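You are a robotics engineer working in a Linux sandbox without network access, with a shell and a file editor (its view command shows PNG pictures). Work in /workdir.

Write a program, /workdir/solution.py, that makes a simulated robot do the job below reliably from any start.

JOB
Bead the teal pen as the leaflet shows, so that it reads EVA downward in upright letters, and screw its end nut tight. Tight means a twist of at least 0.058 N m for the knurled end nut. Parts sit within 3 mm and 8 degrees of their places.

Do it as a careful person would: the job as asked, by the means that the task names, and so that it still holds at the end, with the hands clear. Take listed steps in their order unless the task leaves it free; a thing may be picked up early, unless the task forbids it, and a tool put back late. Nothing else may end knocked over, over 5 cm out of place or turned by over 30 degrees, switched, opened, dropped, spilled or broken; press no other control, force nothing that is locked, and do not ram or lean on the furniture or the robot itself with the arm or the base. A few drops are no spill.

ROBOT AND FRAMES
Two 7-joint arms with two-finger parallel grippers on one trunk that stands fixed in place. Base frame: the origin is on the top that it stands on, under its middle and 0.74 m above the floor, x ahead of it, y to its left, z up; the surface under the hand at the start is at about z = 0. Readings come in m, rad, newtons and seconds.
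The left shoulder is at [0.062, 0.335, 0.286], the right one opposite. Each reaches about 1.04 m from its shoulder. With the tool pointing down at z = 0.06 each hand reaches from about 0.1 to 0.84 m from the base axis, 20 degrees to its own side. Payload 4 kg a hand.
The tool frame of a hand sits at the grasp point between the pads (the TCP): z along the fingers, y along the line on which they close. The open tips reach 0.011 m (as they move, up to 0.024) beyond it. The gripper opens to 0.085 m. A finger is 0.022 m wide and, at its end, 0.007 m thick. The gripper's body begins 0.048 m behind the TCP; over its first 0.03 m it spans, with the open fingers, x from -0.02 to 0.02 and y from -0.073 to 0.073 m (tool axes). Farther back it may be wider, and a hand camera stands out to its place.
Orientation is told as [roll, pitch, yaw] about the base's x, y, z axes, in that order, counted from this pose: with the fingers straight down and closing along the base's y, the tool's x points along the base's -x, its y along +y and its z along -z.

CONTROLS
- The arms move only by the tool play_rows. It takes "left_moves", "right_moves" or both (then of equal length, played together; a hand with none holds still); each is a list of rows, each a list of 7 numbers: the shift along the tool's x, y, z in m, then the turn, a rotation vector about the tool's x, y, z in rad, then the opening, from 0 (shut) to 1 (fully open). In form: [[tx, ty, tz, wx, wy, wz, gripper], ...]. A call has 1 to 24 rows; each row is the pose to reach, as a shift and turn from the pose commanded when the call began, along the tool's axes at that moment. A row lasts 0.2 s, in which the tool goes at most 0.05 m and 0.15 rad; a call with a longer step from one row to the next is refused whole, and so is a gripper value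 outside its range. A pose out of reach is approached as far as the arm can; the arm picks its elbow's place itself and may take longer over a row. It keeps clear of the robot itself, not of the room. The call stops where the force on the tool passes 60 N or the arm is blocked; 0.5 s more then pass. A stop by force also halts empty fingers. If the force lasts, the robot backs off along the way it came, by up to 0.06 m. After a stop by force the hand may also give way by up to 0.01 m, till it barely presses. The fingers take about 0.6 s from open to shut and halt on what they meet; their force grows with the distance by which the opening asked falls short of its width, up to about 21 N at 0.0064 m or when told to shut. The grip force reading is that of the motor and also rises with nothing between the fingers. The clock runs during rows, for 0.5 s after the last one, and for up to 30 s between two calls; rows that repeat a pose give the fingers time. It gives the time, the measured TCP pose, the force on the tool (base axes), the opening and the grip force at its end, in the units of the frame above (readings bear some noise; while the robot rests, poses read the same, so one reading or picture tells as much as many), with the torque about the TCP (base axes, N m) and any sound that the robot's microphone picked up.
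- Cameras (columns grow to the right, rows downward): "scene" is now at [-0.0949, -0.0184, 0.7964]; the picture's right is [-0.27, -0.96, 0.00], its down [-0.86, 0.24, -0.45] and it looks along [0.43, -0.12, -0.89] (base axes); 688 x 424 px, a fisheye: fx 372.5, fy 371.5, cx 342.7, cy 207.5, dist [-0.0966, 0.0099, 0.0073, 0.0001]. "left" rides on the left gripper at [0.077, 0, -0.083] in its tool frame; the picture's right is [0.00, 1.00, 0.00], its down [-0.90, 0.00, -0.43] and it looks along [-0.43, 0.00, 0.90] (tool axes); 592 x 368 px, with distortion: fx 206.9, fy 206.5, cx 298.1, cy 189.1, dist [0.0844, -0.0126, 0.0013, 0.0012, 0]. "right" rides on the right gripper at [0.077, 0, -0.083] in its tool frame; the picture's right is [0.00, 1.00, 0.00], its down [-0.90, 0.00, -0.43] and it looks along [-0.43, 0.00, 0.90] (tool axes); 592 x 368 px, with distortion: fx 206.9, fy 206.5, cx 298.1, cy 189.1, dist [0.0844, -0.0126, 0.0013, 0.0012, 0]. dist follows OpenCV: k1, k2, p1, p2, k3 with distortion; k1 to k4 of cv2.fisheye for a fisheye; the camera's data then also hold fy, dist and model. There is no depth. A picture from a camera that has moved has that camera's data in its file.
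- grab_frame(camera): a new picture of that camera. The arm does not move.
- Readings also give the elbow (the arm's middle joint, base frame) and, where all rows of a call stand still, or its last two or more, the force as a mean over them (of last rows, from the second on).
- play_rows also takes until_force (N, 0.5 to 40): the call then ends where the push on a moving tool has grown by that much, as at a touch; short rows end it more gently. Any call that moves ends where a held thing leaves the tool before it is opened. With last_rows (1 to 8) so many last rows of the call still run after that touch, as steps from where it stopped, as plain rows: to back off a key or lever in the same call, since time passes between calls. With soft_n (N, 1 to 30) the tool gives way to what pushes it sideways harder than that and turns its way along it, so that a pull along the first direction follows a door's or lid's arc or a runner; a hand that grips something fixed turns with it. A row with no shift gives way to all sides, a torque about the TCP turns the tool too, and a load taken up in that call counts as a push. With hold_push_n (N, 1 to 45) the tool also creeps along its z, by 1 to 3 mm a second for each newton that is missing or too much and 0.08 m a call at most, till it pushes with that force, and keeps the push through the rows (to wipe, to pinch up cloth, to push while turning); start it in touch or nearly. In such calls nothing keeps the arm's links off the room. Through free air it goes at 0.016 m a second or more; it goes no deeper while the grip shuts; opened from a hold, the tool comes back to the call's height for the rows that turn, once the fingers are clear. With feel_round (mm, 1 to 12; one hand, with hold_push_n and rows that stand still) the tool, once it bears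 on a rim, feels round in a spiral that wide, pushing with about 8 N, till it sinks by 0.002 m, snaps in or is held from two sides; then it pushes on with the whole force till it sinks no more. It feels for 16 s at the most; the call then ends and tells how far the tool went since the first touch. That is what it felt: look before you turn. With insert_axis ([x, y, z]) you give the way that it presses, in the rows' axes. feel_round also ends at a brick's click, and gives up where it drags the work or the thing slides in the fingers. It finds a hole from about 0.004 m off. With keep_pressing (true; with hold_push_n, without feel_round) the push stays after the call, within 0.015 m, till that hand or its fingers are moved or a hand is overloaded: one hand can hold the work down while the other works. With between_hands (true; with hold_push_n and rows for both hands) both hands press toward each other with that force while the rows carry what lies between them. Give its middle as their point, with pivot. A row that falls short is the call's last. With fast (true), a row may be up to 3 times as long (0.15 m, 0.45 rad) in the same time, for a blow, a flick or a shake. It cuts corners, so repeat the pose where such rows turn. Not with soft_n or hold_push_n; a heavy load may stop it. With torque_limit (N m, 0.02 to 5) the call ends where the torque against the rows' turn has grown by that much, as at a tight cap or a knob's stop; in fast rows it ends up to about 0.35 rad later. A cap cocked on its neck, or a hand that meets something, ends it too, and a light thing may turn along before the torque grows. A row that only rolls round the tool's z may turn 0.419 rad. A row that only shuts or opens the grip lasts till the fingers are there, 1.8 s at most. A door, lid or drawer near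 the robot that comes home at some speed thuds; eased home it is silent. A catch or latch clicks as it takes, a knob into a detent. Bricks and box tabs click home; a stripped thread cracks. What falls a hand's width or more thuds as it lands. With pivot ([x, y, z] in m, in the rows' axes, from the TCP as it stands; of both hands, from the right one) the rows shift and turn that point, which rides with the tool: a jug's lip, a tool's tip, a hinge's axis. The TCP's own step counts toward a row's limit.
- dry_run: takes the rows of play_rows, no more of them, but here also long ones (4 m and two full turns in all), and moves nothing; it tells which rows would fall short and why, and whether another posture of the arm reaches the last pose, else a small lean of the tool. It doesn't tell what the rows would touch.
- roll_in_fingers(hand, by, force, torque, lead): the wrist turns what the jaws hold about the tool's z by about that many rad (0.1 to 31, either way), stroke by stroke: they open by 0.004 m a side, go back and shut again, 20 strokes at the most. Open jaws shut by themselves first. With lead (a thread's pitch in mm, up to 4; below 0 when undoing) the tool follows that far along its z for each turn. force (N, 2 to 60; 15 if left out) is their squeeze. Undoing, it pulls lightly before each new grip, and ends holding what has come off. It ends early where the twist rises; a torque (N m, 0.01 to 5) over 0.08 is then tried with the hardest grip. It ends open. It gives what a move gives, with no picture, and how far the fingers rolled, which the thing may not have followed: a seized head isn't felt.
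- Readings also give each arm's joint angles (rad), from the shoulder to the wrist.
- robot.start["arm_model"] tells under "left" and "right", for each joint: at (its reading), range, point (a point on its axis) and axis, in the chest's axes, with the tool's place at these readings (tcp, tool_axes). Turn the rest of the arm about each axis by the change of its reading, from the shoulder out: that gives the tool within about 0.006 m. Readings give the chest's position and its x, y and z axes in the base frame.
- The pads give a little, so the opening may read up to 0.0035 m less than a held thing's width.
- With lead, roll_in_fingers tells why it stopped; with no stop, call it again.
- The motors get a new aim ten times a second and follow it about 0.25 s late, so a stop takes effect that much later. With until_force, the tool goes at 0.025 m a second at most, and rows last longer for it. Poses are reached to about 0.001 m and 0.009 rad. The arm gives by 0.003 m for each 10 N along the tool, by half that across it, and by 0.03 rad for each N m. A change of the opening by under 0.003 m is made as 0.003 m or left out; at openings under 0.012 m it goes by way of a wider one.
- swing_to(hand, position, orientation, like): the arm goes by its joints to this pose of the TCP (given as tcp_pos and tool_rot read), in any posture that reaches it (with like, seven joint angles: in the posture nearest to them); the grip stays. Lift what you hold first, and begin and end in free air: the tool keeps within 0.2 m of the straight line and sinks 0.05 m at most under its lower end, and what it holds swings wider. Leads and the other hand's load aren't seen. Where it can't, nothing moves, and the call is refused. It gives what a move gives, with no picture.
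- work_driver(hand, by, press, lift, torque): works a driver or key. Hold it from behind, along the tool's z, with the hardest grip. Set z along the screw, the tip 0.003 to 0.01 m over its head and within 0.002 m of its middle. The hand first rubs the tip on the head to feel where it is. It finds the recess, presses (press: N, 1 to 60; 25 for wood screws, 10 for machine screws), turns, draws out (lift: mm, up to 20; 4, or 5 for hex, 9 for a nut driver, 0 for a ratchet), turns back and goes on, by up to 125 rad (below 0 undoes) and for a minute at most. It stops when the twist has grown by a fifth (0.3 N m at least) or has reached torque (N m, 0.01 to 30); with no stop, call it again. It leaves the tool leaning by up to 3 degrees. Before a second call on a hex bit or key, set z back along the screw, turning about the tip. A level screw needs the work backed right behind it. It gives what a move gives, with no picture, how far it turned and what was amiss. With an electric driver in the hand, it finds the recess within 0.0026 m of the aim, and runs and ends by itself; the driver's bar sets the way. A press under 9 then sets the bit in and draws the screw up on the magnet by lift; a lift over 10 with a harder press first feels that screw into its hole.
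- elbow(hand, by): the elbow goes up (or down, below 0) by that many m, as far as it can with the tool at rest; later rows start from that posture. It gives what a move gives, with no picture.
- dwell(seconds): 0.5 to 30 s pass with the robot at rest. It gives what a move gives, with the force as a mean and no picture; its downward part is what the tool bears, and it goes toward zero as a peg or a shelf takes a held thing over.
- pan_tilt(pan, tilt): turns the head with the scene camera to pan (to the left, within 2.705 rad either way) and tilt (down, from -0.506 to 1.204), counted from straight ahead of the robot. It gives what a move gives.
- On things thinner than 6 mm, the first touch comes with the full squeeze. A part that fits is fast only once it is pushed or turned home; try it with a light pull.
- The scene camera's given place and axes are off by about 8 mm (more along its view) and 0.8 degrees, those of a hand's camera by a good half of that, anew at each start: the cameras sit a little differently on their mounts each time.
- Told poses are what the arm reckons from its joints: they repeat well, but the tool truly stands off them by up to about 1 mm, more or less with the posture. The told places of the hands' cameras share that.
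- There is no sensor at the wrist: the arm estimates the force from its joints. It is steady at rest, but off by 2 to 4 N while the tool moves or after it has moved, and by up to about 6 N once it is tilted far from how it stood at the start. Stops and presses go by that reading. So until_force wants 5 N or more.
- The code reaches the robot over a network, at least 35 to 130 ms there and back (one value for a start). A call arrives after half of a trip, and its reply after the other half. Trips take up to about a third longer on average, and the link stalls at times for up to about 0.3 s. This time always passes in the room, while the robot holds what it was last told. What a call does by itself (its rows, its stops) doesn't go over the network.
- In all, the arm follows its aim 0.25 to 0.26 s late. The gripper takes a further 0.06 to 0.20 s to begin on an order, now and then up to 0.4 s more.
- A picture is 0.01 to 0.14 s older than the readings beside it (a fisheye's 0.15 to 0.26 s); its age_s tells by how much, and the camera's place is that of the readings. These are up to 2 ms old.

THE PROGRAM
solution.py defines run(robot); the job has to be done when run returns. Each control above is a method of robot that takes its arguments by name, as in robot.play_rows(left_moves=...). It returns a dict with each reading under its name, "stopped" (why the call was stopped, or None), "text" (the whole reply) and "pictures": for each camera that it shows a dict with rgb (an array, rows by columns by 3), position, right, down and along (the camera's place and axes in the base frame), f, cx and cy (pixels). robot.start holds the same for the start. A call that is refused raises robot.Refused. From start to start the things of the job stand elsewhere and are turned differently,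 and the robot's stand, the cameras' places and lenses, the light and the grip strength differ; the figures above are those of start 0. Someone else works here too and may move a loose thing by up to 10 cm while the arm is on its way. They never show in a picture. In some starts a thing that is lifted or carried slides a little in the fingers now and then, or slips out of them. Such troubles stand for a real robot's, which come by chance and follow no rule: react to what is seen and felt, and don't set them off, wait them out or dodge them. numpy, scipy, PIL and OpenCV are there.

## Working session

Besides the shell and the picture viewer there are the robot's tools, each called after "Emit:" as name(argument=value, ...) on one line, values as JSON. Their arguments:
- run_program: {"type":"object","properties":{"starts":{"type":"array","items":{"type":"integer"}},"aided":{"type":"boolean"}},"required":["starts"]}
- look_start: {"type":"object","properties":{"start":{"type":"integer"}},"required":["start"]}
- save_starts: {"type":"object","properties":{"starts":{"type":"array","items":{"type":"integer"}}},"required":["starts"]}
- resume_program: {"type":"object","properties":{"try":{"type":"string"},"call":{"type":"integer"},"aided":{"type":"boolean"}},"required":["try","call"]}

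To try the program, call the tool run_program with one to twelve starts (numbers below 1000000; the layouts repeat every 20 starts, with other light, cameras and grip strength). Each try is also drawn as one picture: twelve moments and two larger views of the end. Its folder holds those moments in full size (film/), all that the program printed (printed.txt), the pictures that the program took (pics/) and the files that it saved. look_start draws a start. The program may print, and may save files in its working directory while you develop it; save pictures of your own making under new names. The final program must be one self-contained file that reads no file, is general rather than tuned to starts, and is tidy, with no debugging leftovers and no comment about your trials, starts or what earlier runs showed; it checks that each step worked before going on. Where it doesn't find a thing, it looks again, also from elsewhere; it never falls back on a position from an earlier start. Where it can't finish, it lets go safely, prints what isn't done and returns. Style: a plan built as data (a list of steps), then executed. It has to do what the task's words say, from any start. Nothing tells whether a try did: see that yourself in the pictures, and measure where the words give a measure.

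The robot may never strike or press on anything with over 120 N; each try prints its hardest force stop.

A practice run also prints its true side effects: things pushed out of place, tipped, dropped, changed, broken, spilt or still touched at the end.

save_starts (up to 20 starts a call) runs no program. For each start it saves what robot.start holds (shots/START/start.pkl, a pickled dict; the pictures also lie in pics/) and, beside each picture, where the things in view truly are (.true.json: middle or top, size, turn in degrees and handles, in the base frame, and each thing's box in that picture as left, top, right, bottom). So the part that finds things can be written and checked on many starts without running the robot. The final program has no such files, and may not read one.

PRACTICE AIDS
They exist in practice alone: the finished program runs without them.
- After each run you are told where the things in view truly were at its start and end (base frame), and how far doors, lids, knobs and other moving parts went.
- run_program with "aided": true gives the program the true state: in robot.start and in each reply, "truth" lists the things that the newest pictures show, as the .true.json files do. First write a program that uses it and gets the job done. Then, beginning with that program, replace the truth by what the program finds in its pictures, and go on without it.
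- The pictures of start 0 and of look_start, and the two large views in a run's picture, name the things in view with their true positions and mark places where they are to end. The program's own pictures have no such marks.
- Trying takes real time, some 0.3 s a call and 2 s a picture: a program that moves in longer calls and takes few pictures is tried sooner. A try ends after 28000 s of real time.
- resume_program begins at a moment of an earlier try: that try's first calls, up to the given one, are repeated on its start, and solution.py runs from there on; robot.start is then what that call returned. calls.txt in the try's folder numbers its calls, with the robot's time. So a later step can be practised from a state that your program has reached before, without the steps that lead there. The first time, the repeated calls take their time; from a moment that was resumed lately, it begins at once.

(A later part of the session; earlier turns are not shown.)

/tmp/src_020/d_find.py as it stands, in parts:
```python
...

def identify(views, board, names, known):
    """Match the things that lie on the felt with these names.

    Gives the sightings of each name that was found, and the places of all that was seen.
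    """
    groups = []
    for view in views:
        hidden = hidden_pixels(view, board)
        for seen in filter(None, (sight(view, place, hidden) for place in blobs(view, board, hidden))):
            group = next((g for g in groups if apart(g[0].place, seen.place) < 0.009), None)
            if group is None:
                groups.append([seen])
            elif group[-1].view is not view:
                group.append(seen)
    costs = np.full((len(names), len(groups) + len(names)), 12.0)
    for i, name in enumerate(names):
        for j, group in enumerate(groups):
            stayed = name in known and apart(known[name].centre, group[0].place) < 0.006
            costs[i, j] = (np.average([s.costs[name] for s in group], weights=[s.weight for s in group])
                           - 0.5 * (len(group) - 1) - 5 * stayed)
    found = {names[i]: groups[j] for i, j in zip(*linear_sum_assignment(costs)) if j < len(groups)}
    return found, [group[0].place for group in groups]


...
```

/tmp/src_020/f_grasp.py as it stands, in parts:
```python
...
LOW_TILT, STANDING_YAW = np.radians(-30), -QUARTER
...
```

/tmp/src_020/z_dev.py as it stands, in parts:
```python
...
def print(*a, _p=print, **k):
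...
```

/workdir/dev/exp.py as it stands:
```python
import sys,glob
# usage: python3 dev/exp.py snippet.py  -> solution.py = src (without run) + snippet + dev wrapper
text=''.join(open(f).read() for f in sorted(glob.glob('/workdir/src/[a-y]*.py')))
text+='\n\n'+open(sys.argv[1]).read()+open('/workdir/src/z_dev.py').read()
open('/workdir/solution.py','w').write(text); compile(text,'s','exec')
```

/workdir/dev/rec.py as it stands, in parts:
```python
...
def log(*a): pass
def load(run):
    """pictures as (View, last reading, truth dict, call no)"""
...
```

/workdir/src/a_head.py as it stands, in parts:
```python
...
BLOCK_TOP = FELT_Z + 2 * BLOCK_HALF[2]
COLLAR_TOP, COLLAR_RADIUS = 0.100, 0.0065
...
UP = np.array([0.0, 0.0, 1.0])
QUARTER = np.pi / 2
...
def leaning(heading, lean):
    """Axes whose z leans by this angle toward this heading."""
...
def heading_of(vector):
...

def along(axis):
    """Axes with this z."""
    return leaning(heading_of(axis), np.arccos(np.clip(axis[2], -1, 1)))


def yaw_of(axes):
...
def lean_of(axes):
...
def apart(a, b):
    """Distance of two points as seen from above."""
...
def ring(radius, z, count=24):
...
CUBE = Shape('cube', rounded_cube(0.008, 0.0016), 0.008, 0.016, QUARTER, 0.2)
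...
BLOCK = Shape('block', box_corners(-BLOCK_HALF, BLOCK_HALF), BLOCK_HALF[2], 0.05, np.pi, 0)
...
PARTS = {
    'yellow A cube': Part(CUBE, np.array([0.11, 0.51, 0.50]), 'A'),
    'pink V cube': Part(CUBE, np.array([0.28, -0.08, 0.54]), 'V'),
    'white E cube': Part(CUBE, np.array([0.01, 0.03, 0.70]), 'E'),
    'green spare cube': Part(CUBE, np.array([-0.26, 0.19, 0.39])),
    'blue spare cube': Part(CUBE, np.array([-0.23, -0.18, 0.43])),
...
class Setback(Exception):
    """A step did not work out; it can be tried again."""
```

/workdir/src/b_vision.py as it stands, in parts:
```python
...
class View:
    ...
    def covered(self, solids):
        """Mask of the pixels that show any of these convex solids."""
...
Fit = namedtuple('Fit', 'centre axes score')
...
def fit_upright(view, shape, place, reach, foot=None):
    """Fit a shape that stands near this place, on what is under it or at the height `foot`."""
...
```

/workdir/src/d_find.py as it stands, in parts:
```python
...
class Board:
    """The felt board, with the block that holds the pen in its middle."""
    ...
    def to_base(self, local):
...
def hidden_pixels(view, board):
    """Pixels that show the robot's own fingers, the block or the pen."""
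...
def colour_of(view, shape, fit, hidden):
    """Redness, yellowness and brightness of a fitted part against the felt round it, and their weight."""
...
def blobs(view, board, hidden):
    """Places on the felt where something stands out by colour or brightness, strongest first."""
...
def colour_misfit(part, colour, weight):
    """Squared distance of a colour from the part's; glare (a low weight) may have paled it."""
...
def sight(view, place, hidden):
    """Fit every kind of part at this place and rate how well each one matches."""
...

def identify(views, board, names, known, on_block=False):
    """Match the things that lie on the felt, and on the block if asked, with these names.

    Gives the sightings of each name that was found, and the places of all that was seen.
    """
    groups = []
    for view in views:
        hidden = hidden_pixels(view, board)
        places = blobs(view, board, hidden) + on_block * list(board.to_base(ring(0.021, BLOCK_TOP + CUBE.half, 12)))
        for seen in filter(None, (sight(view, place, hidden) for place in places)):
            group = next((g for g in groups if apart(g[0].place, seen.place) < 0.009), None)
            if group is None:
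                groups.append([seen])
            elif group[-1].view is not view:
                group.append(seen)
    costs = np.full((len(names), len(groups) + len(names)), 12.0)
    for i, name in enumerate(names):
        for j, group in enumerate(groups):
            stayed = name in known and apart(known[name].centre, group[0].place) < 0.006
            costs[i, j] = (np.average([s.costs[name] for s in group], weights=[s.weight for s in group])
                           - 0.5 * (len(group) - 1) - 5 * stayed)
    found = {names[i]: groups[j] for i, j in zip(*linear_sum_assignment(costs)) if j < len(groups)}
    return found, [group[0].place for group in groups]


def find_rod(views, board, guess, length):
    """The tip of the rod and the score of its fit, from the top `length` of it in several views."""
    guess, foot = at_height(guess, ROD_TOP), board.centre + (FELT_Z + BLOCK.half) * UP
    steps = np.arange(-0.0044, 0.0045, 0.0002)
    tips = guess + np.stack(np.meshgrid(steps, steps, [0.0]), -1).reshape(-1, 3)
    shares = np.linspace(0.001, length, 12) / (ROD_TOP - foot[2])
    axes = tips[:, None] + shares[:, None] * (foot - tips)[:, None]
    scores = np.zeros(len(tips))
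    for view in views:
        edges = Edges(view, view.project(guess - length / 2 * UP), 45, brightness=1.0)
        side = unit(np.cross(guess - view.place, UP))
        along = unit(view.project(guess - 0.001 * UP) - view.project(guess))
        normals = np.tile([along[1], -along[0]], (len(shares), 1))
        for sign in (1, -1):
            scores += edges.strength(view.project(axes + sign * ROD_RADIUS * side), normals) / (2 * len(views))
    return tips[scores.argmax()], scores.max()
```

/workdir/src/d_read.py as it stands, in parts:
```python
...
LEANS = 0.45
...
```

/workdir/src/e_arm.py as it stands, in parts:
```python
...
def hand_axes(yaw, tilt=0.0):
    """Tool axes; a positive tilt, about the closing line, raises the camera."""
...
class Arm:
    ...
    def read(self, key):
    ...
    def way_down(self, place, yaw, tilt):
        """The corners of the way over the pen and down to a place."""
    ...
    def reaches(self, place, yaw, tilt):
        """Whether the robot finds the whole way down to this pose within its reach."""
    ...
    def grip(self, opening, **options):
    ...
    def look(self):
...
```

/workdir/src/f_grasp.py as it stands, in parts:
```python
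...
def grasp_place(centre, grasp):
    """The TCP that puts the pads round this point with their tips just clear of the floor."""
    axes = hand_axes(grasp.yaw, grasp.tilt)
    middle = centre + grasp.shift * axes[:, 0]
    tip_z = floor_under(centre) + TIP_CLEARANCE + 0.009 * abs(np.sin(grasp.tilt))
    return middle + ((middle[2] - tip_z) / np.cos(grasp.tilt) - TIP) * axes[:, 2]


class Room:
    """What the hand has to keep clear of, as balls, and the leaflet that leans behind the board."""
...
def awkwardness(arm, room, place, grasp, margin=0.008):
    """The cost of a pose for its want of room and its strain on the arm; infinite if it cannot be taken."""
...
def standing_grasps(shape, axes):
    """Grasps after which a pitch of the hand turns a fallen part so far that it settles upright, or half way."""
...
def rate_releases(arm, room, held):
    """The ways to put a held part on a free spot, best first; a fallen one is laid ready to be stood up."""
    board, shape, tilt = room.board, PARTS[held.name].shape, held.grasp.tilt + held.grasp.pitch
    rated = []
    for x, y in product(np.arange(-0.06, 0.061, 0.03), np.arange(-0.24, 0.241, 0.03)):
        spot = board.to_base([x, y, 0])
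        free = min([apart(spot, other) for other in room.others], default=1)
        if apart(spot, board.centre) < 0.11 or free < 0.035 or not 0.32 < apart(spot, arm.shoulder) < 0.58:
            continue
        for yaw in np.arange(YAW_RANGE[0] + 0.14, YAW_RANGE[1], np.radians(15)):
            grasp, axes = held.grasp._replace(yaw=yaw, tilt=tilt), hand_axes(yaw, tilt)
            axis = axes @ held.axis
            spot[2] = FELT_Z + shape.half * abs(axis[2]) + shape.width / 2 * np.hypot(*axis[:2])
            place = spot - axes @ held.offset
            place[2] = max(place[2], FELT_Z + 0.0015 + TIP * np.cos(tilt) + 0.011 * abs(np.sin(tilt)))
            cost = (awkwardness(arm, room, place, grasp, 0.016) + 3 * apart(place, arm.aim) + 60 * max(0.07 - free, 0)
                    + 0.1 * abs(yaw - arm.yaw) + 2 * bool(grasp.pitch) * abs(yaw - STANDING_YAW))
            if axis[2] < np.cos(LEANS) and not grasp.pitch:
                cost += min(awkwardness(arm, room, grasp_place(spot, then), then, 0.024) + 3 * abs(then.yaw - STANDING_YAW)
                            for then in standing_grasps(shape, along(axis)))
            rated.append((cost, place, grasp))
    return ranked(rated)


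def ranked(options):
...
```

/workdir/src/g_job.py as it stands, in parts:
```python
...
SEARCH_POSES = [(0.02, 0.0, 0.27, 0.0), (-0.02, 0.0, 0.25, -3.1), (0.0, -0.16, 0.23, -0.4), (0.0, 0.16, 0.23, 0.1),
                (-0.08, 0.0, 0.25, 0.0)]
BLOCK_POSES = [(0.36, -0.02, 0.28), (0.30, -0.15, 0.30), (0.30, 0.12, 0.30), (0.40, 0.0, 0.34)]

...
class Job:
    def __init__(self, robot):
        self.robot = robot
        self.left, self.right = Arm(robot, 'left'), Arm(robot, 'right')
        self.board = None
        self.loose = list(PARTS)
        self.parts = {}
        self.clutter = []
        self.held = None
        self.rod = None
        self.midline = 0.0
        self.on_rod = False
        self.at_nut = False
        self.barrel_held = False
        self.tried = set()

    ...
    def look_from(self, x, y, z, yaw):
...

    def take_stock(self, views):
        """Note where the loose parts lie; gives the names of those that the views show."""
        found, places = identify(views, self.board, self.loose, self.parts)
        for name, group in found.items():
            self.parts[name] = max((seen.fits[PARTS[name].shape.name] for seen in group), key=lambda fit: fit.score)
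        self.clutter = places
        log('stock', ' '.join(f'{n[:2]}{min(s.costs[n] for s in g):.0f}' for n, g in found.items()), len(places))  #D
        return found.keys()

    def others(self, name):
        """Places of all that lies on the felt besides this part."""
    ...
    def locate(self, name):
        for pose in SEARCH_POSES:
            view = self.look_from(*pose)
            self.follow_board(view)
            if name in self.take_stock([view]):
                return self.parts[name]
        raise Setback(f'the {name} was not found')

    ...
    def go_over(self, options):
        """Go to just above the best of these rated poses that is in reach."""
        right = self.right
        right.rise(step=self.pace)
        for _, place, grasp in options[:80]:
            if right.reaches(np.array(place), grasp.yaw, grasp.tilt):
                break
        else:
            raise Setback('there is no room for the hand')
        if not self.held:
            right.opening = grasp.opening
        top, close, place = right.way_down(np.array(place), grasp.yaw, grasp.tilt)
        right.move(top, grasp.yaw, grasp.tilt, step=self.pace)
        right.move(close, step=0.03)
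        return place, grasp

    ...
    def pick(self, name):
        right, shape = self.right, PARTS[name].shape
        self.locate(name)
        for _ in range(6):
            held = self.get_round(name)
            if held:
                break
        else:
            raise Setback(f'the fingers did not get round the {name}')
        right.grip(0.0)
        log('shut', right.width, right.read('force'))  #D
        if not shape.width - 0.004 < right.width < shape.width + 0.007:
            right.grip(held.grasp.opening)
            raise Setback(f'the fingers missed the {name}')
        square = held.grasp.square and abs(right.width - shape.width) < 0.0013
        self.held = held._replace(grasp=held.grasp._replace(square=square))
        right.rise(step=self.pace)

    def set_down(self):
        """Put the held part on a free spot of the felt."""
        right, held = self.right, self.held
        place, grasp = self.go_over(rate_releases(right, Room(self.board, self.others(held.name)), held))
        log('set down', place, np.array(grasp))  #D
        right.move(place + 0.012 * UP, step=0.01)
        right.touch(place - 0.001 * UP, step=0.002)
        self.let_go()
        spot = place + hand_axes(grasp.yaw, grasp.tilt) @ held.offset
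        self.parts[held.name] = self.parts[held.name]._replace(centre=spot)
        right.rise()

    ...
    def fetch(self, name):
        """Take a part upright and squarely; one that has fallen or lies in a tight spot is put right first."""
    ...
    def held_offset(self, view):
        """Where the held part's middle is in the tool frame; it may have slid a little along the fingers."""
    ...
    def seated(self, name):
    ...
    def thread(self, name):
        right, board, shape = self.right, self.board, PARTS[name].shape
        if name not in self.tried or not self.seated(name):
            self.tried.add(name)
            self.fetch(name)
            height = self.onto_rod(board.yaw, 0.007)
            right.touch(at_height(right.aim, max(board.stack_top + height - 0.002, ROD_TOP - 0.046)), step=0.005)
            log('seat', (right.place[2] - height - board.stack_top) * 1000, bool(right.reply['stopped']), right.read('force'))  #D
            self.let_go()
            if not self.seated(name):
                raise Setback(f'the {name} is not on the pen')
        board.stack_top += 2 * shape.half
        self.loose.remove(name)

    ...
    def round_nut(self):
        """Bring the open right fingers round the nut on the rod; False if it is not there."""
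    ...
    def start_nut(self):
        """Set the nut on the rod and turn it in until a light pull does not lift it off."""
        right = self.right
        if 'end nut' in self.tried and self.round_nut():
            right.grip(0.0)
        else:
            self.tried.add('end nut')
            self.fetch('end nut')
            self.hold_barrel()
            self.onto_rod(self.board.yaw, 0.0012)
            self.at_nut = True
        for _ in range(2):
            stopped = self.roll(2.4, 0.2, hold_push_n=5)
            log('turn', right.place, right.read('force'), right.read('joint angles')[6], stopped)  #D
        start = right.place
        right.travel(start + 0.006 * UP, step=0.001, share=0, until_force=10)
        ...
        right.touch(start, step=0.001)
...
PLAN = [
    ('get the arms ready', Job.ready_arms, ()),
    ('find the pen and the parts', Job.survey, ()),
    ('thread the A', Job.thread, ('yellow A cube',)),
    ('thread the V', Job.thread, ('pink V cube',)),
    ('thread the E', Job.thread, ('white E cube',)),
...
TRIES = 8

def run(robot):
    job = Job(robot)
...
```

```bash
cd /workdir; cat > dev/sub.py <<'E'
def sub(f,a,b,n=1):
    f='/workdir/src/'+f
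    s=open(f).read(); assert s.count(a)>=1,(f,a); assert n==0 or s.count(a)==n,(f,a,s.count(a)); open(f,'w').write(s.replace(a,b))
E
python3 - <<'E'
exec(open('/workdir/dev/sub.py').read())
sub('a_head.py','''def along(axis):
    """Axes with this z."""
    return leaning(heading_of(axis), np.arccos(np.clip(axis[2], -1, 1)))
''','''def settled(axis):
    """The axes in which a part comes to rest when it is let go with this axis for its up."""
    return leaning(heading_of(axis), QUARTER * round(np.arccos(np.clip(axis[2], -1, 1)) / QUARTER))
''')
sub('f_grasp.py','''            if axis[2] < np.cos(LEANS) and not grasp.pitch:''','''            if axis[2] < 0.7 and not grasp.pitch:''')
sub('f_grasp.py','along(axis)','settled(axis)')
sub('g_job.py','''        found, places = identify(views, self.board, self.loose, self.parts)
        for name, group in found.items():
            self.parts[name] = max((seen.fits[PARTS[name].shape.name] for seen in group), key=lambda fit: fit.score)
''','''        found, places = identify(views, self.board, self.loose, self.parts, on_block)
        for name, group in found.items():
            fit = max((seen.fits[PARTS[name].shape.name] for seen in group), key=lambda fit: fit.score)
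            before = self.parts.get(name, fit)
            still_lies = lean_of(before.axes) > LEANS and apart(before.centre, fit.centre) < 0.012
            self.parts[name] = fit._replace(axes=before.axes) if still_lies else fit
''')
sub('g_job.py','def take_stock(self, views):','def take_stock(self, views, on_block=False):')
sub('g_job.py','if name in self.take_stock([view]):','if name in self.take_stock([view], on_block=name in self.lifted):')
sub('g_job.py','''        place, grasp = self.go_over(rate_releases(right, Room(self.board, self.others(held.name)), held))
''','''        room = Room(self.board, self.others(held.name) + [self.parts[held.name].centre])
        place, grasp = self.go_over(rate_releases(right, room, held))
''')
sub('g_job.py','''        spot = place + hand_axes(grasp.yaw, grasp.tilt) @ held.offset
        self.parts[held.name] = self.parts[held.name]._replace(centre=spot)
''','''        axes = hand_axes(grasp.yaw, grasp.tilt)
        self.parts[held.name] = Fit(place + axes @ held.offset, settled(axes @ held.axis), 0.0)
''')
sub('g_job.py','self.tried = set()','self.lifted = set()')
sub('g_job.py','''        if name not in self.tried or not self.seated(name):
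            self.tried.add(name)
''','''        if name not in self.lifted or not self.seated(name):
''')
sub('g_job.py',"""        if 'end nut' in self.tried and self.round_nut():""","""        if 'end nut' in self.lifted and self.round_nut():""")
sub('g_job.py',"""            self.tried.add('end nut')
""","")
sub('g_job.py',"""        right.grip(0.0)
        log('shut'""","""        self.lifted.add(name)
        right.grip(0.0)
        log('shut'""")
sub('g_job.py',"if right.reaches(np.array(place), grasp.yaw","if right.reaches(place, grasp.yaw")
sub('g_job.py',"right.way_down(np.array(place), grasp.yaw","right.way_down(place, grasp.yaw")
E
cat > /tmp/a.py <<'E'
exec(open('/workdir/dev/rec.py').read())
import re
for run in ['020_start64','020_start68','020_start72','020_start78','018_start77']:
    P,rec=load(run)
    L=open(f'runs/{run}/log.txt').read()
    ps=[int(x) for x in re.findall(r'p(\d+) t\d+ stock',L)][1:]
    for i in ps[:40:max(1,len(ps)//5)]:
        v,last,T,c=P[i]
        if 'teal' not in T: continue
        b=Board(np.array(T['grey']['centre']),0.0)
        b.stack_top=COLLAR_TOP+0.016*sum(T[k]['centre'][2]>0.09 for k in('yellow','pink','white','purple') if k in T)
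        hid=hidden_pixels(v,b); t0=time.time()
        S_=[s for s in (sight(v,p,hid) for p in b.to_base(ring(0.021,BLOCK_TOP+CUBE.half,12))) if s]
        print(run,i,len(S_),'%.1fs'%(time.time()-t0),'score %.2f'%max([max(f.score for f in s.fits.values()) for s in S_],default=0),{n[:2]:round(min(s.costs[n] for s in S_)) for n in PARTS} if S_ else '')
E
python3 /tmp/a.py
```

```text
020_start64 5 4 0.8s score 1.77 {'ye': 6, 'pi': 27, 'wh': 30, 'gr': 25, 'bl': 25, 'pu': 28, 'en': 7}
020_start64 14 7 0.7s score 2.18 {'ye': 2, 'pi': 25, 'wh': 26, 'gr': 25, 'bl': 25, 'pu': 26, 'en': 13}
020_start64 24 6 0.7s score 2.13 {'ye': 22, 'pi': 1, 'wh': 20, 'gr': 25, 'bl': 26, 'pu': 17, 'en': 18}
020_start64 32 6 0.7s score 1.93 {'ye': 23, 'pi': 12, 'wh': 0, 'gr': 15, 'bl': 15, 'pu': 25, 'en': 18}
020_start64 40 7 0.7s score 2.20 {'ye': 20, 'pi': 11, 'wh': 29, 'gr': 25, 'bl': 26, 'pu': 2, 'en': 13}
020_start68 5 5 0.7s score 1.81 {'ye': 12, 'pi': 27, 'wh': 31, 'gr': 25, 'bl': 26, 'pu': 27, 'en': 6}
020_start68 37 7 0.7s score 2.11 {'ye': 25, 'pi': 4, 'wh': 15, 'gr': 27, 'bl': 27, 'pu': 25, 'en': 17}
020_start68 64 7 0.8s score 1.84 {'ye': 23, 'pi': 19, 'wh': 1, 'gr': 24, 'bl': 21, 'pu': 25, 'en': 14}
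020_start68 96 4 1.0s score 1.99 {'ye': 9, 'pi': 25, 'wh': 27, 'gr': 25, 'bl': 25, 'pu': 26, 'en': 2}
020_start68 107 6 0.7s score 1.94 {'ye': 24, 'pi': 16, 'wh': 1, 'gr': 26, 'bl': 25, 'pu': 26, 'en': 14}
020_start72 5 1 0.8s score 1.52 {'ye': 9, 'pi': 29, 'wh': 31, 'gr': 26, 'bl': 27, 'pu': 28, 'en': 9}
020_start72 13 1 0.8s score 1.56 {'ye': 9, 'pi': 31, 'wh': 31, 'gr': 28, 'bl': 29, 'pu': 28, 'en': 11}
020_start72 26 5 0.8s score 1.98 {'ye': 2, 'pi': 25, 'wh': 26, 'gr': 27, 'bl': 26, 'pu': 25, 'en': 12}
020_start72 40 7 0.8s score 1.72 {'ye': 26, 'pi': 1, 'wh': 20, 'gr': 27, 'bl': 27, 'pu': 15, 'en': 19}
020_start72 51 5 0.8s score 1.72 {'ye': 20, 'pi': 11, 'wh': 0, 'gr': 9, 'bl': 9, 'pu': 25, 'en': 15}
020_start72 63 4 0.8s score 1.80 {'ye': 26, 'pi': 26, 'wh': 30, 'gr': 25, 'bl': 25, 'pu': 2, 'en': 16}
020_start78 5 4 0.8s score 1.63 {'ye': 11, 'pi': 31, 'wh': 31, 'gr': 28, 'bl': 29, 'pu': 25, 'en': 8}
020_start78 18 8 0.8s score 2.13 {'ye': 4, 'pi': 26, 'wh': 25, 'gr': 26, 'bl': 27, 'pu': 25, 'en': 13}
020_start78 31 7 0.8s score 2.06 {'ye': 25, 'pi': 1, 'wh': 11, 'gr': 27, 'bl': 24, 'pu': 17, 'en': 18}
020_start78 40 6 0.8s score 2.04 {'ye': 24, 'pi': 1, 'wh': 13, 'gr': 27, 'bl': 27, 'pu': 13, 'en': 19}
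020_start78 51 5 0.8s score 1.85 {'ye': 18, 'pi': 8, 'wh': 0, 'gr': 9, 'bl': 7, 'pu': 26, 'en': 17}
020_start78 64 6 0.8s score 2.09 {'ye': 23, 'pi': 14, 'wh': 19, 'gr': 25, 'bl': 25, 'pu': 8, 'en': 15}
018_start77 5 4 0.8s score 2.15 {'ye': 3, 'pi': 25, 'wh': 27, 'gr': 25, 'bl': 25, 'pu': 28, 'en': 6}
018_start77 14 6 0.8s score 2.24 {'ye': 3, 'pi': 27, 'wh': 26, 'gr': 26, 'bl': 27, 'pu': 25, 'en': 8}
018_start77 22 5 0.8s score 2.06 {'ye': 25, 'pi': 2, 'wh': 15, 'gr': 26, 'bl': 27, 'pu': 16, 'en': 17}
018_start77 31 5 0.8s score 1.91 {'ye': 19, 'pi': 9, 'wh': 0, 'gr': 13, 'bl': 14, 'pu': 25, 'en': 17}
018_start77 38 5 0.7s score 1.77 {'ye': 14, 'pi': 7, 'wh': 0, 'gr': 9, 'bl': 9, 'pu': 27, 'en': 17}
018_start77 46 5 0.7s score 2.08 {'ye': 25, 'pi': 27, 'wh': 31, 'gr': 25, 'bl': 26, 'pu': 2, 'en': 13}
```

```bash
cd /workdir; python3 - <<'E'
exec(open('/workdir/dev/sub.py').read())
sub('d_find.py','''def identify(views, board, names, known, on_block=False):
    """Match the things that lie on the felt, and on the block if asked, with these names.
''','''def identify(views, board, names, known):
    """Match the things that lie on the felt with these names.
''')
sub('d_find.py','''        places = blobs(view, board, hidden) + on_block * list(board.to_base(ring(0.021, BLOCK_TOP + CUBE.half, 12)))
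''','''        places = blobs(view, board, hidden | view.covered([board.to_base(BLOCK.points + BLOCK_TOP * UP)]))
''')
sub('d_find.py','''def find_rod(''','''def find_on_block(views, board, part):
    """The fit of a part that has fallen onto the block, if two of the views agree on it."""
    seen = []
    for view in views:
        hidden = hidden_pixels(view, board)
        for place in board.to_base(ring(0.022, BLOCK_TOP + part.shape.half, 14)):
            fit = fit_upright(view, part.shape, place, 0.007)
            if fit.score > 1.5 and colour_misfit(part, *colour_of(view, part.shape, fit, hidden)) < 14:
                seen.append((view, fit))
    agreed = [fit for view, fit in seen
              if any(other is not view and apart(fit.centre, same.centre) < 0.003 for other, same in seen)]
    log('on block', len(seen), [(round(f.score, 2), np.round(f.centre, 3).tolist()) for f in agreed][:4])  #D
    return max(agreed, key=lambda fit: fit.score, default=None)


def find_rod(''')
sub('g_job.py','self.loose, self.parts, on_block)','self.loose, self.parts)')
sub('g_job.py','def take_stock(self, views, on_block=False):','def take_stock(self, views):')
sub('g_job.py','''            if name in self.take_stock([view], on_block=name in self.lifted):
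                return self.parts[name]
        raise Setback(f'the {name} was not found')
''','''            if name in self.take_stock([view]):
                return
        fit = find_on_block([self.look_from(*pose) for pose in ROUND_POSES], self.board, PARTS[name])
        if not fit:
            raise Setback(f'the {name} was not found')
        self.parts[name] = fit
''')
sub('g_job.py','BLOCK_POSES = ','ROUND_POSES = [(0.0, 0.06, 0.225, 0.0), (0.0, -0.06, 0.225, 0.0), (0.0, -0.06, 0.225, -3.1), (0.0, 0.06, 0.225, -3.1)]\nBLOCK_POSES = ')
sub('g_job.py','''        right, shape = self.right, PARTS[name].shape
        self.locate(name)
''','''        right, shape = self.right, PARTS[name].shape
        if self.held:
            self.set_down()
        self.locate(name)
''')
s=open('/workdir/src/g_job.py').read()
a=s.index('def run(robot)')
s=s[:a]+'''def attempt(job, what, step, arguments=()):
    try:
        step(job, *arguments)
    except (Setback, job.robot.Refused) as setback:
        print(f'{what}: {setback}')
        return False
    return True


def carry_out(job, entry):
    """Try a step of the plan until it works, with the hands cleared after each setback."""
    for _ in range(TRIES):
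        if attempt(job, *entry):
            return True
        for _ in range(3):
            if attempt(job, 'clear the hands', Job.clear_hands):
                break
    return False


def run(robot):
    job = Job(robot)
    for index, entry in enumerate(PLAN):
        if not carry_out(job, entry):
            print('Not done:', ', '.join(what for what, *_ in PLAN[index:]))
            return
    print('Done.')
'''
open('/workdir/src/g_job.py','w').write(s)
E
cat > /tmp/lay.py <<'E'
def lay(job,name,mode):
    """dev: lay a part on its side (or flip, or put on the block)"""
    r=job.right; shape=PARTS[name].shape
    job.fetch(name)
    if mode=='block':
        rng=np.random.default_rng(int(abs(job.parts[name].centre[0])*1e5))
        room=Room(job.board,[])
        job.set_down(); 
        return
def lay_down(job,name):
    r=job.right; shape=PARTS[name].shape
    global rate_grasps
    keep=rate_grasps
    def fake(arm,room,shape,fit):
        h=yaw_of(fit.axes) if shape is CUBE else 0.3
        gs=[g for k in range(4) for g in standing_grasps(CUBE,leaning(h+k*QUARTER,QUARTER))]
        gs=[g._replace(opening=round(shape.width+0.018,3)) for g in gs]
        return ranked((awkwardness(arm,room,grasp_place(fit.centre,g),g)+abs(g.yaw-STANDING_YAW),grasp_place(fit.centre,g),g) for g in gs)
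    rate_grasps=fake
    try:
        job.pick(name)
    finally: rate_grasps=keep
    job.set_down()
    # forget what is known of it
    job.parts[name]=job.parts[name]._replace(axes=np.eye(3))
    log('LAID',name)
def run(robot):
    job=Job(robot)
    for e in PLAN[:2]: carry_out(job,e)
    for name in ['yellow A cube','white E cube','purple bead','end nut']:
        for _ in range(2):
            if attempt(job,'lay',lay_down,(name,)): break
            attempt(job,'clear',Job.clear_hands)
    job.lifted=set()
    for name in ['end nut','purple bead','white E cube','yellow A cube']:
        log('STAND',name)
        for _ in range(3):
            ok=attempt(job,'fetch',Job.fetch,(name,))
            if ok: job.held_offset(job.right.look())
            attempt(job,'clear',Job.clear_hands)
            if ok: break
    job.look_from(*SEARCH_POSES[0])
E
python3 dev/exp.py /tmp/lay.py
```

```text
(no output)
```

Emit:
run_program(starts=[64,77,61,66], aided=true)

```text
start 64: the program ran to its end; ended at 377 s after 232 calls; force stops 0; side effects: none; picture: runs/022_start64/film.png
truly, at the start (base frame, m): yellow letter cube middle [0.434, -0.161, 0.02], turned 138.0 degrees; pink letter cube middle [0.457, -0.082, 0.02], turned -81.0 degrees; white letter cube middle [0.368, -0.103, 0.02], turned -148.0 degrees; purple focal bead middle [0.267, 0.188, 0.021], turned -121.0 degrees; knurled end nut middle [0.263, 0.064, 0.02], turned 73.0 degrees; blue letter cube middle [0.415, -0.23, 0.02], turned -104.0 degrees; green letter cube middle [0.405, 0.11, 0.02], turned -82.0 degrees; teal pen middle [0.365, -0.02, 0.094], turned -90.0 degrees; leaflet middle [0.623, -0.02, 0.133], turned -90.0 degrees; grey project board middle [0.365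, -0.02, 0.027], turned -90.0 degrees
truly, at the end (base frame, m): yellow letter cube middle [0.366, 0.099, 0.02], turned 89.0 degrees; pink letter cube middle [0.457, -0.082, 0.02], turned -81.0 degrees; white letter cube middle [0.307, 0.189, 0.02], turned -150.0 degrees; purple focal bead middle [0.306, 0.1, 0.021], turned 179.0 degrees; knurled end nut middle [0.425, -0.14, 0.02], turned 60.0 degrees; teal pen middle [0.365, -0.02, 0.094], turned -90.0 degrees; grey project board middle [0.365, -0.02, 0.027], turned -90.0 degrees; green letter cube middle [0.405, 0.11, 0.02], turned -82.0 degrees; leaflet middle [0.623, -0.02, 0.133], turned -90.0 degrees; blue letter cube middle [0.415, -0.23, 0.02], turned -104.0 degrees
lay: there is no room for the hand
lay: there is no room for the hand
lay: there is no room for the hand
lay: there is no room for the hand
lay: the end nut is no longer where it was seen
fetch: the right arm was stopped: the held thing left the tool
clear: the right arm was stopped: the held thing left the tool

start 77: the program ran to its end; ended at 515 s after 330 calls; force stops 0; side effects: none; picture: runs/022_start77/film.png
truly, at the start (base frame, m): yellow letter cube middle [0.473, 0.041, 0.02], turned 27.0 degrees; pink letter cube middle [0.36, 0.295, 0.02], turned -151.0 degrees; white letter cube middle [0.465, 0.118, 0.02], turned -93.0 degrees; purple focal bead middle [0.314, 0.121, 0.021], turned -117.0 degrees; knurled end nut middle [0.265, -0.081, 0.02], turned 124.0 degrees; teal pen middle [0.365, 0.08, 0.094], turned -90.0 degrees; leaflet middle [0.623, 0.08, 0.133], turned -90.0 degrees; blue letter cube middle [0.415, -0.13, 0.02], turned -104.0 degrees; green letter cube middle [0.405,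 0.21, 0.02], turned -82.0 degrees; grey project board middle [0.365, 0.08, 0.027], turned -90.0 degrees
truly, at the end (base frame, m): yellow letter cube middle [0.336, -0.04, 0.02], turned -90.0 degrees; pink letter cube middle [0.36, 0.295, 0.02], turned -151.0 degrees; white letter cube middle [0.336, -0.159, 0.02], turned -90.0 degrees; purple focal bead middle [0.366, -0.1, 0.021], turned 125.0 degrees; knurled end nut middle [0.423, -0.041, 0.019], turned 103.0 degrees; teal pen middle [0.365, 0.08, 0.094], turned -90.0 degrees; grey project board middle [0.365, 0.08, 0.027], turned -90.0 degrees; green letter cube middle [0.405, 0.21, 0.02], turned -82.0 degrees; leaflet middle [0.623, 0.08, 0.133], turned -90.0 degrees; blue letter cube middle [0.415, -0.13, 0.02], turned -104.0 degrees
lay: there is no room for the hand
lay: there is no room for the hand
fetch: the fingers did not get round the end nut
fetch: the fingers did not get round the end nut
fetch: the fingers did not get round the end nut
fetch: the fingers did not get round the purple bead

start 61: the program ran to its end; ended at 587 s after 408 calls; force stops 0; side effects: none; picture: runs/022_start61/film.png
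truly, at the start (base frame, m): yellow letter cube middle [0.387, 0.105, 0.02], turned -149.0 degrees; pink letter cube middle [0.359, -0.136, 0.02], turned 61.0 degrees; white letter cube middle [0.285, -0.014, 0.02], turned -94.0 degrees; purple focal bead middle [0.256, 0.11, 0.021], turned 69.0 degrees; knurled end nut middle [0.213, 0.042, 0.02], turned -91.0 degrees; teal pen middle [0.315, -0.07, 0.094], turned -90.0 degrees; leaflet middle [0.583, -0.06, 0.133], turned -92.0 degrees; blue letter cube middle [0.365, -0.28, 0.02], turned -104.0 degrees; grey project board middle [0.315, -0.07, 0.027], turned -90.0 degrees; green letter cube middle [0.355, 0.06, 0.02], turned -82.0 degrees
truly, at the end (base frame, m): yellow letter cube middle [0.345, 0.17, 0.02], turned 45.0 degrees; pink letter cube middle [0.359, -0.136, 0.02], turned 61.0 degrees; white letter cube middle [0.315, 0.11, 0.02], turned 134.0 degrees; purple focal bead middle [0.374, 0.11, 0.021], turned -126.0 degrees; knurled end nut middle [0.256, 0.078, 0.019], turned -137.0 degrees; teal pen middle [0.315, -0.07, 0.094], turned -90.0 degrees; grey project board middle [0.315, -0.07, 0.027], turned -90.0 degrees; green letter cube middle [0.355, 0.06, 0.02], turned -82.0 degrees; leaflet middle [0.583, -0.06, 0.133], turned -92.0 degrees; blue letter cube middle [0.365, -0.28, 0.02], turned -104.0 degrees
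fetch: the fingers did not get round the end nut
fetch: the fingers did not get round the end nut
fetch: the fingers did not get round the end nut
fetch: the right arm fell short of a pose
fetch: the right arm fell short of a pose

start 66: the program ran to its end; ended at 390 s after 336 calls; force stops 0; side effects: pen bead a is still touched; picture: runs/022_start66/film.png
truly, at the start (base frame, m): yellow letter cube middle [0.391, -0.2, 0.02], turned 180.0 degrees; pink letter cube middle [0.382, 0.111, 0.02], turned 98.0 degrees; white letter cube middle [0.334, -0.113, 0.02], turned -5.0 degrees; purple focal bead middle [0.24, -0.143, 0.021], turned 156.0 degrees; knurled end nut middle [0.208, 0.082, 0.02], turned -25.0 degrees; blue letter cube middle [0.365, -0.28, 0.02], turned -104.0 degrees; teal pen middle [0.315, -0.07, 0.094], turned -90.0 degrees; green letter cube middle [0.355, 0.06, 0.02], turned -82.0 degrees; leaflet middle [0.573, -0.07, 0.133], turned -90.0 degrees; grey project board middle [0.315, -0.07, 0.027], turned -90.0 degrees
truly, at the end (base frame, m): yellow letter cube middle [0.335, -0.069, 0.252], turned -90.0 degrees; pink letter cube middle [0.382, 0.111, 0.02], turned 98.0 degrees; white letter cube middle [0.254, 0.171, 0.02], turned 60.0 degrees; purple focal bead middle [0.346, 0.171, 0.021], turned -110.0 degrees; knurled end nut middle [0.284, 0.142, 0.019], turned 46.0 degrees; teal pen middle [0.315, -0.07, 0.094], turned -90.0 degrees; grey project board middle [0.315, -0.07, 0.027], turned -90.0 degrees; green letter cube middle [0.355, 0.06, 0.02], turned -82.0 degrees; leaflet middle [0.573, -0.07, 0.133], turned -90.0 degrees; blue letter cube middle [0.365, -0.28, 0.02], turned -104.0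 degrees
lay: there is no room for the hand
lay: there is no room for the hand
clear: there is no room for the hand
```

```bash
cd /workdir; f(){ grep -v "block\|stock\| at \[\|hole\|letter" runs/022_start$1/log.txt | cut -c1-150; }; f 61 | sed -n '/LAID purple/,$p' | head -120
```

```text
c74 p14 t134 LAID purple bead
c79 p15 t142 grasp end nut [-1.27 -0.56 0.00 0.03 0.00 1.31] [0.2129 0.0411 0.0195]
c80 p16 t142 nut 2.083 2.115
c80 p16 t142 close 2.083 misfit 2.439 moved [0.6938 0.5289] [-0 0]
c83 p17 t145 nut 2.184 2.192
c83 p17 t145 close 2.184 misfit 5.007 moved [0.0761 -0.4363] [-0 0]
c84 p17 t147 shut 0.0135 [1.40 2.00 1.50]
c88 p17 t155 set down [0.2656 0.0682 0.0386] [-0.78 0.75 0.00 0.03 0.00 1.31]
c92 p17 t161 LAID end nut
c92 p17 t161 STAND end nut
c97 p18 t169 grasp end nut [-0.52 0.00 0.00 0.03 1.00 0.00] [0.2555 0.0789 0.0195]
c98 p19 t169 nut 2.092 2.106
c98 p19 t169 close 2.092 misfit 3.154 moved [0.1411 -0.2826] [-0 0]
c101 p20 t172 nut 2.088 2.171
c101 p20 t172 close 2.171 misfit 6.566 moved [0.6826 -0.4772] [-46.00 90.00]
c103 p20 t174 dry -3.944 -0.5585 right hand would fall short: row 7, 8, 9, 10 (row 7: joint 6, 7 at its end (1 is at the shoulder); short by 0.001 m a
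c106 p20 t177 grasp end nut [-0.80 0.00 0.00 0.03 0.00 0.00] [0.2563 0.0781 0.0188]
c107 p21 t177 nut 2.142 2.077
c107 p21 t177 close 2.142 misfit 4.096 moved [-0.41 0.82] [-0 0]
c111 p21 t182 grasp end nut [-0.52 0.00 0.00 0.03 1.00 0.00] [0.2559 0.0789 0.0195]
c112 p22 t182 nut 2.076 2.082
c112 p22 t182 close 2.076 misfit 3.283 moved [-0.1929 -0.2727] [-0 0]
c115 p23 t186 nut 2.079 2.16
c115 p23 t186 close 2.16 misfit 6.077 moved [0.4778 -0.5088] [-46.23 90.00]
c117 p23 t188 dry -3.949 -0.5585 right hand would fall short: row 7, 8, 9, 10 (row 7: joint 6, 7 at its end (1 is at the shoulder); short by 0.001 m a
c120 p23 t191 grasp end nut [-0.81 0.00 0.00 0.03 0.00 0.00] [0.2562 0.0782 0.0189]
c121 p24 t191 nut 2.105 2.037
c121 p24 t191 close 2.105 misfit 1.752 moved [-0.5015 0.6277] [-0 0]
c125 p24 t196 grasp end nut [-0.52 0.00 0.00 0.03 1.00 0.00] [0.2557 0.0788 0.0195]
c126 p25 t196 nut 2.067 2.11
c126 p25 t196 close 2.067 misfit 3.063 moved [0.1344 -0.2927] [-0 0]
c129 p26 t199 nut 2.087 2.181
c129 p26 t199 close 2.181 misfit 6.016 moved [0.4815 -0.2003] [-45.44 90.00]
c131 p26 t202 dry -3.935 -0.5585 right hand would fall short: row 7, 8, 9, 10 (row 7: joint 6, 7 at its end (1 is at the shoulder); short by 0.001 m a
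c134 p26 t205 grasp end nut [-0.79 0.00 0.00 0.03 0.00 0.00] [0.2563 0.0783 0.0189]
c135 p27 t205 nut 2.103 2.042
c135 p27 t205 close 2.103 misfit 6.029 moved [-0.6391 0.6764] [-0 0]
c135 p27 t205 >>> fetch: the fingers did not get round the end nut
c141 p28 t214 grasp end nut [-0.52 0.00 0.00 0.03 1.00 0.00] [0.2556 0.0788 0.0195]
c142 p29 t214 nut 2.089 2.105
c142 p29 t214 close 2.089 misfit 3.819 moved [0.1837 -0.0505] [-0 0]
c145 p30 t218 nut 2.077 2.16
c145 p30 t218 close 2.16 misfit 6.392 moved [0.4453 -0.6931] [-45.50 90.00]
c147 p30 t220 dry -3.936 -0.5585 right hand would fall short: row 7, 8, 9, 10 (row 7: joint 6, 7 at its end (1 is at the shoulder); short by 0.001 m a
c150 p30 t223 grasp end nut [-0.79 0.00 0.00 0.03 0.00 0.00] [0.2562 0.078 0.0189]
c151 p31 t223 nut 2.107 2.047
c151 p31 t223 close 2.107 misfit 3.618 moved [-0.38 0.74] [-0 0]
c155 p31 t230 grasp end nut [-0.52 0.00 0.00 0.03 1.00 0.00] [0.2558 0.0788 0.0195]
c156 p32 t230 nut 2.061 2.096
c156 p32 t230 close 2.061 misfit 4.513 moved [-0.1858 -0.0076] [-0 0]
c159 p33 t233 nut 2.068 2.175
c159 p33 t233 close 2.175 misfit 6.639 moved [0.51 -0.88] [-47.04 90.00]
c161 p33 t235 dry -3.963 -0.5585 right hand would fall short: row 7, 8, 9, 10 (row 7: joint 6, 7 at its end (1 is at the shoulder); short by 0.003 m a
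c164 p33 t238 grasp end nut [-0.82 0.00 0.00 0.03 0.00 0.00] [0.2562 0.0779 0.0189]
c165 p34 t238 nut 2.116 2.054
c165 p34 t238 close 2.116 misfit 4.67 moved [-0.50 0.88] [-0 0]
c169 p34 t244 grasp end nut [-0.52 0.00 0.00 0.03 1.00 0.00] [0.2557 0.0788 0.0195]
c170 p35 t244 nut 2.065 2.105
c170 p35 t244 close 2.065 misfit 5.339 moved [0.1172 -0.3331] [-0 0]
c173 p36 t248 nut 2.085 2.187
c173 p36 t248 close 2.187 misfit 6.659 moved [0.4687 -0.2794] [-46.42 90.00]
c175 p36 t250 dry -3.952 -0.5585 right hand would fall short: row 7, 8, 9, 10 (row 7: joint 6, 7 at its end (1 is at the shoulder); short by 0.002 m a
c178 p36 t255 grasp end nut [-0.81 0.00 0.00 0.03 0.00 0.00] [0.2562 0.0782 0.0189]
c179 p37 t255 nut 2.093 2.032
c179 p37 t255 close 2.093 misfit 5.069 moved [-0.81 0.61] [-0 0]
c179 p37 t255 >>> fetch: the fingers did not get round the end nut
c185 p38 t263 grasp end nut [-0.52 0.00 0.00 0.03 1.00 0.00] [0.2552 0.0789 0.0195]
c186 p39 t263 nut 2.064 2.106
c186 p39 t263 close 2.064 misfit 3.894 moved [0.56 -0.70] [-0 0]
c189 p40 t266 nut 2.066 2.154
c189 p40 t266 close 2.154 misfit 6.619 moved [0.59 -0.227] [-45.72 90.00]
c191 p40 t269 dry -3.94 -0.5585 right hand would fall short: row 7, 8, 9, 10 (row 7: joint 6, 7 at its end (1 is at the shoulder); short by 0.001 m an
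c194 p40 t274 grasp end nut [-0.80 0.00 0.00 0.03 0.00 0.00] [0.2564 0.078 0.0189]
c195 p41 t274 nut 2.09 2.044
c195 p41 t274 close 2.09 misfit 6.076 moved [-0.77 0.70] [-0 0]
c199 p41 t280 grasp end nut [-0.52 0.00 0.00 0.03 1.00 0.00] [0.2556 0.0787 0.0195]
c200 p42 t280 nut 2.085 2.104
c200 p42 t280 close 2.085 misfit 3.903 moved [-0.0065 -0.1654] [-0 0]
c203 p43 t283 nut 2.078 2.147
c203 p43 t283 close 2.147 misfit 5.673 moved [0.72 -0.34] [-45.44 90.00]
c205 p43 t286 dry -3.935 -0.5585 right hand would fall short: row 7, 8, 9, 10 (row 7: joint 6, 7 at its end (1 is at the shoulder); short by 0.001 m a
c208 p43 t290 grasp end nut [-0.79 0.00 0.00 0.03 0.00 0.00] [0.2563 0.0782 0.0189]
c209 p44 t290 nut 2.135 2.065
c209 p44 t290 close 2.135 misfit 1.726 moved [-0.46 0.72] [-0 0]
c213 p44 t296 grasp end nut [-0.52 0.00 0.00 0.03 1.00 0.00] [0.2558 0.0789 0.0195]
c214 p45 t296 nut 2.084 2.118
c214 p45 t296 close 2.084 misfit 3.259 moved [-0.1747 -0.393] [-0 0]
c217 p46 t300 nut 2.084 2.163
c217 p46 t300 close 2.163 misfit 6.972 moved [0.6815 -0.489] [-45.63 90.00]
c219 p46 t303 dry -3.938 -0.5585 right hand would fall short: row 7, 8, 9, 10 (row 7: joint 6, 7 at its end (1 is at the shoulder); short by 0.002 m a
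c222 p46 t307 grasp end nut [-0.80 0.00 0.00 0.03 0.00 0.00] [0.2563 0.078 0.0189]
c223 p47 t307 nut 2.11 2.048
c223 p47 t307 close 2.11 misfit 2.866 moved [-1.18 0.09] [-0 0]
c223 p47 t307 >>> fetch: the fingers did not get round the end nut
c224 p47 t310 STAND purple bead
c229 p48 t318 grasp purple bead [-0.52 0.00 0.00 0.04 1.00 0.00] [0.2875 0.1647 0.021]
c230 p49 t318 close 2.248 misfit 0.4556 moved [-1.32 0.84] [-119.12 90.00]
c234 p49 t324 grasp purple bead [-0.5236 0 0 0.038 0 0] [0.2862 0.1656 0.022]
c235 p50 t324 close 2.259 misfit 0.4467 moved [0.0525 0.1432] [155.45 76.00]
c239 p50 t331 grasp purple bead [-0.43 -0.56 0.00 0.04 0.00 1.31] [0.2862 0.1657 0.022]
c240 p51 t331 close 2.124 misfit 1.246 moved [-1.32 0.35] [142.33 72.00]
c241 p51 t332    ! ['right hand out of reach, approached as far as the arm can: row 2 (row 2: the arm would meet the other arm; sho']
c241 p51 t332 >>> fetch: the right arm fell short of a pose
c245 p52 t336 dry -0.6575 -0.5585 right hand would fall short: row 5, 6 (row 5: the arm would meet the other arm; short by 0.009 m and 0.0 rad; no cle
c248 p52 t342 grasp purple bead [-0.5236 0 0 0.038 0 0] [0.2873 0.1651 0.021]
c249 p53 t342 close 2.249 misfit 0.5014 moved [-1.22 0.44] [-119.78 90.00]
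c253 p53 t347 grasp purple bead [-0.5236 0 0 0.038 0 0] [0.2861 0.1656 0.022]
c254 p54 t347 close 2.276 misfit 0.4682 moved [0.0549 0.1107] [155.45 76.00]
c258 p54 t354 grasp purple bead [-0.43 -0.56 0.00 0.04 0.00 1.31] [0.2862 0.1657 0.022]
c259 p55 t354 close 2.171 misfit 1.283 moved [-1.17 0.73] [143.18 76.00]
c260 p55 t356    ! ['right hand out of reach, approached as far as the arm can: row 2 (row 2: the arm would meet the other arm; sho']
c260 p55 t356 >>> fetch: the right arm fell short of a pose
c264 p56 t360 dry -0.6426 -0.5585 right hand would fall short: row 5, 6 (row 5: the arm would meet the other arm; short by 0.006 m and 0.0 rad; no cle
c267 p56 t366 grasp purple bead [-0.5236 0 0 0.038 0 0] [0.2873 0.1645 0.021]
c268 p57 t366 close 2.248 misfit 0.3901 moved [-1.07 1.02] [151.36 76.00]
c271 p58 t370 close 2.266 misfit 2.019 moved [-0.4628 0.4241] [142.33 72.00]
c272 p58 t372 shut 0.0197 [2.10 1.20 0.80]
c276 p58 t379 set down [0.2853 0.0489 0.0403] [-0.5212 0 0 0.038 0 0]
c285 p59 t392 grasp purple bead [-0.79 -0.56 0.00 0.04 0.00 1.31] [0.2867 0.0487 0.021]
c286 p60 t392 close 2.153 misfit 1.56 moved [-1.53 0.99] [135.00 76.00]
```

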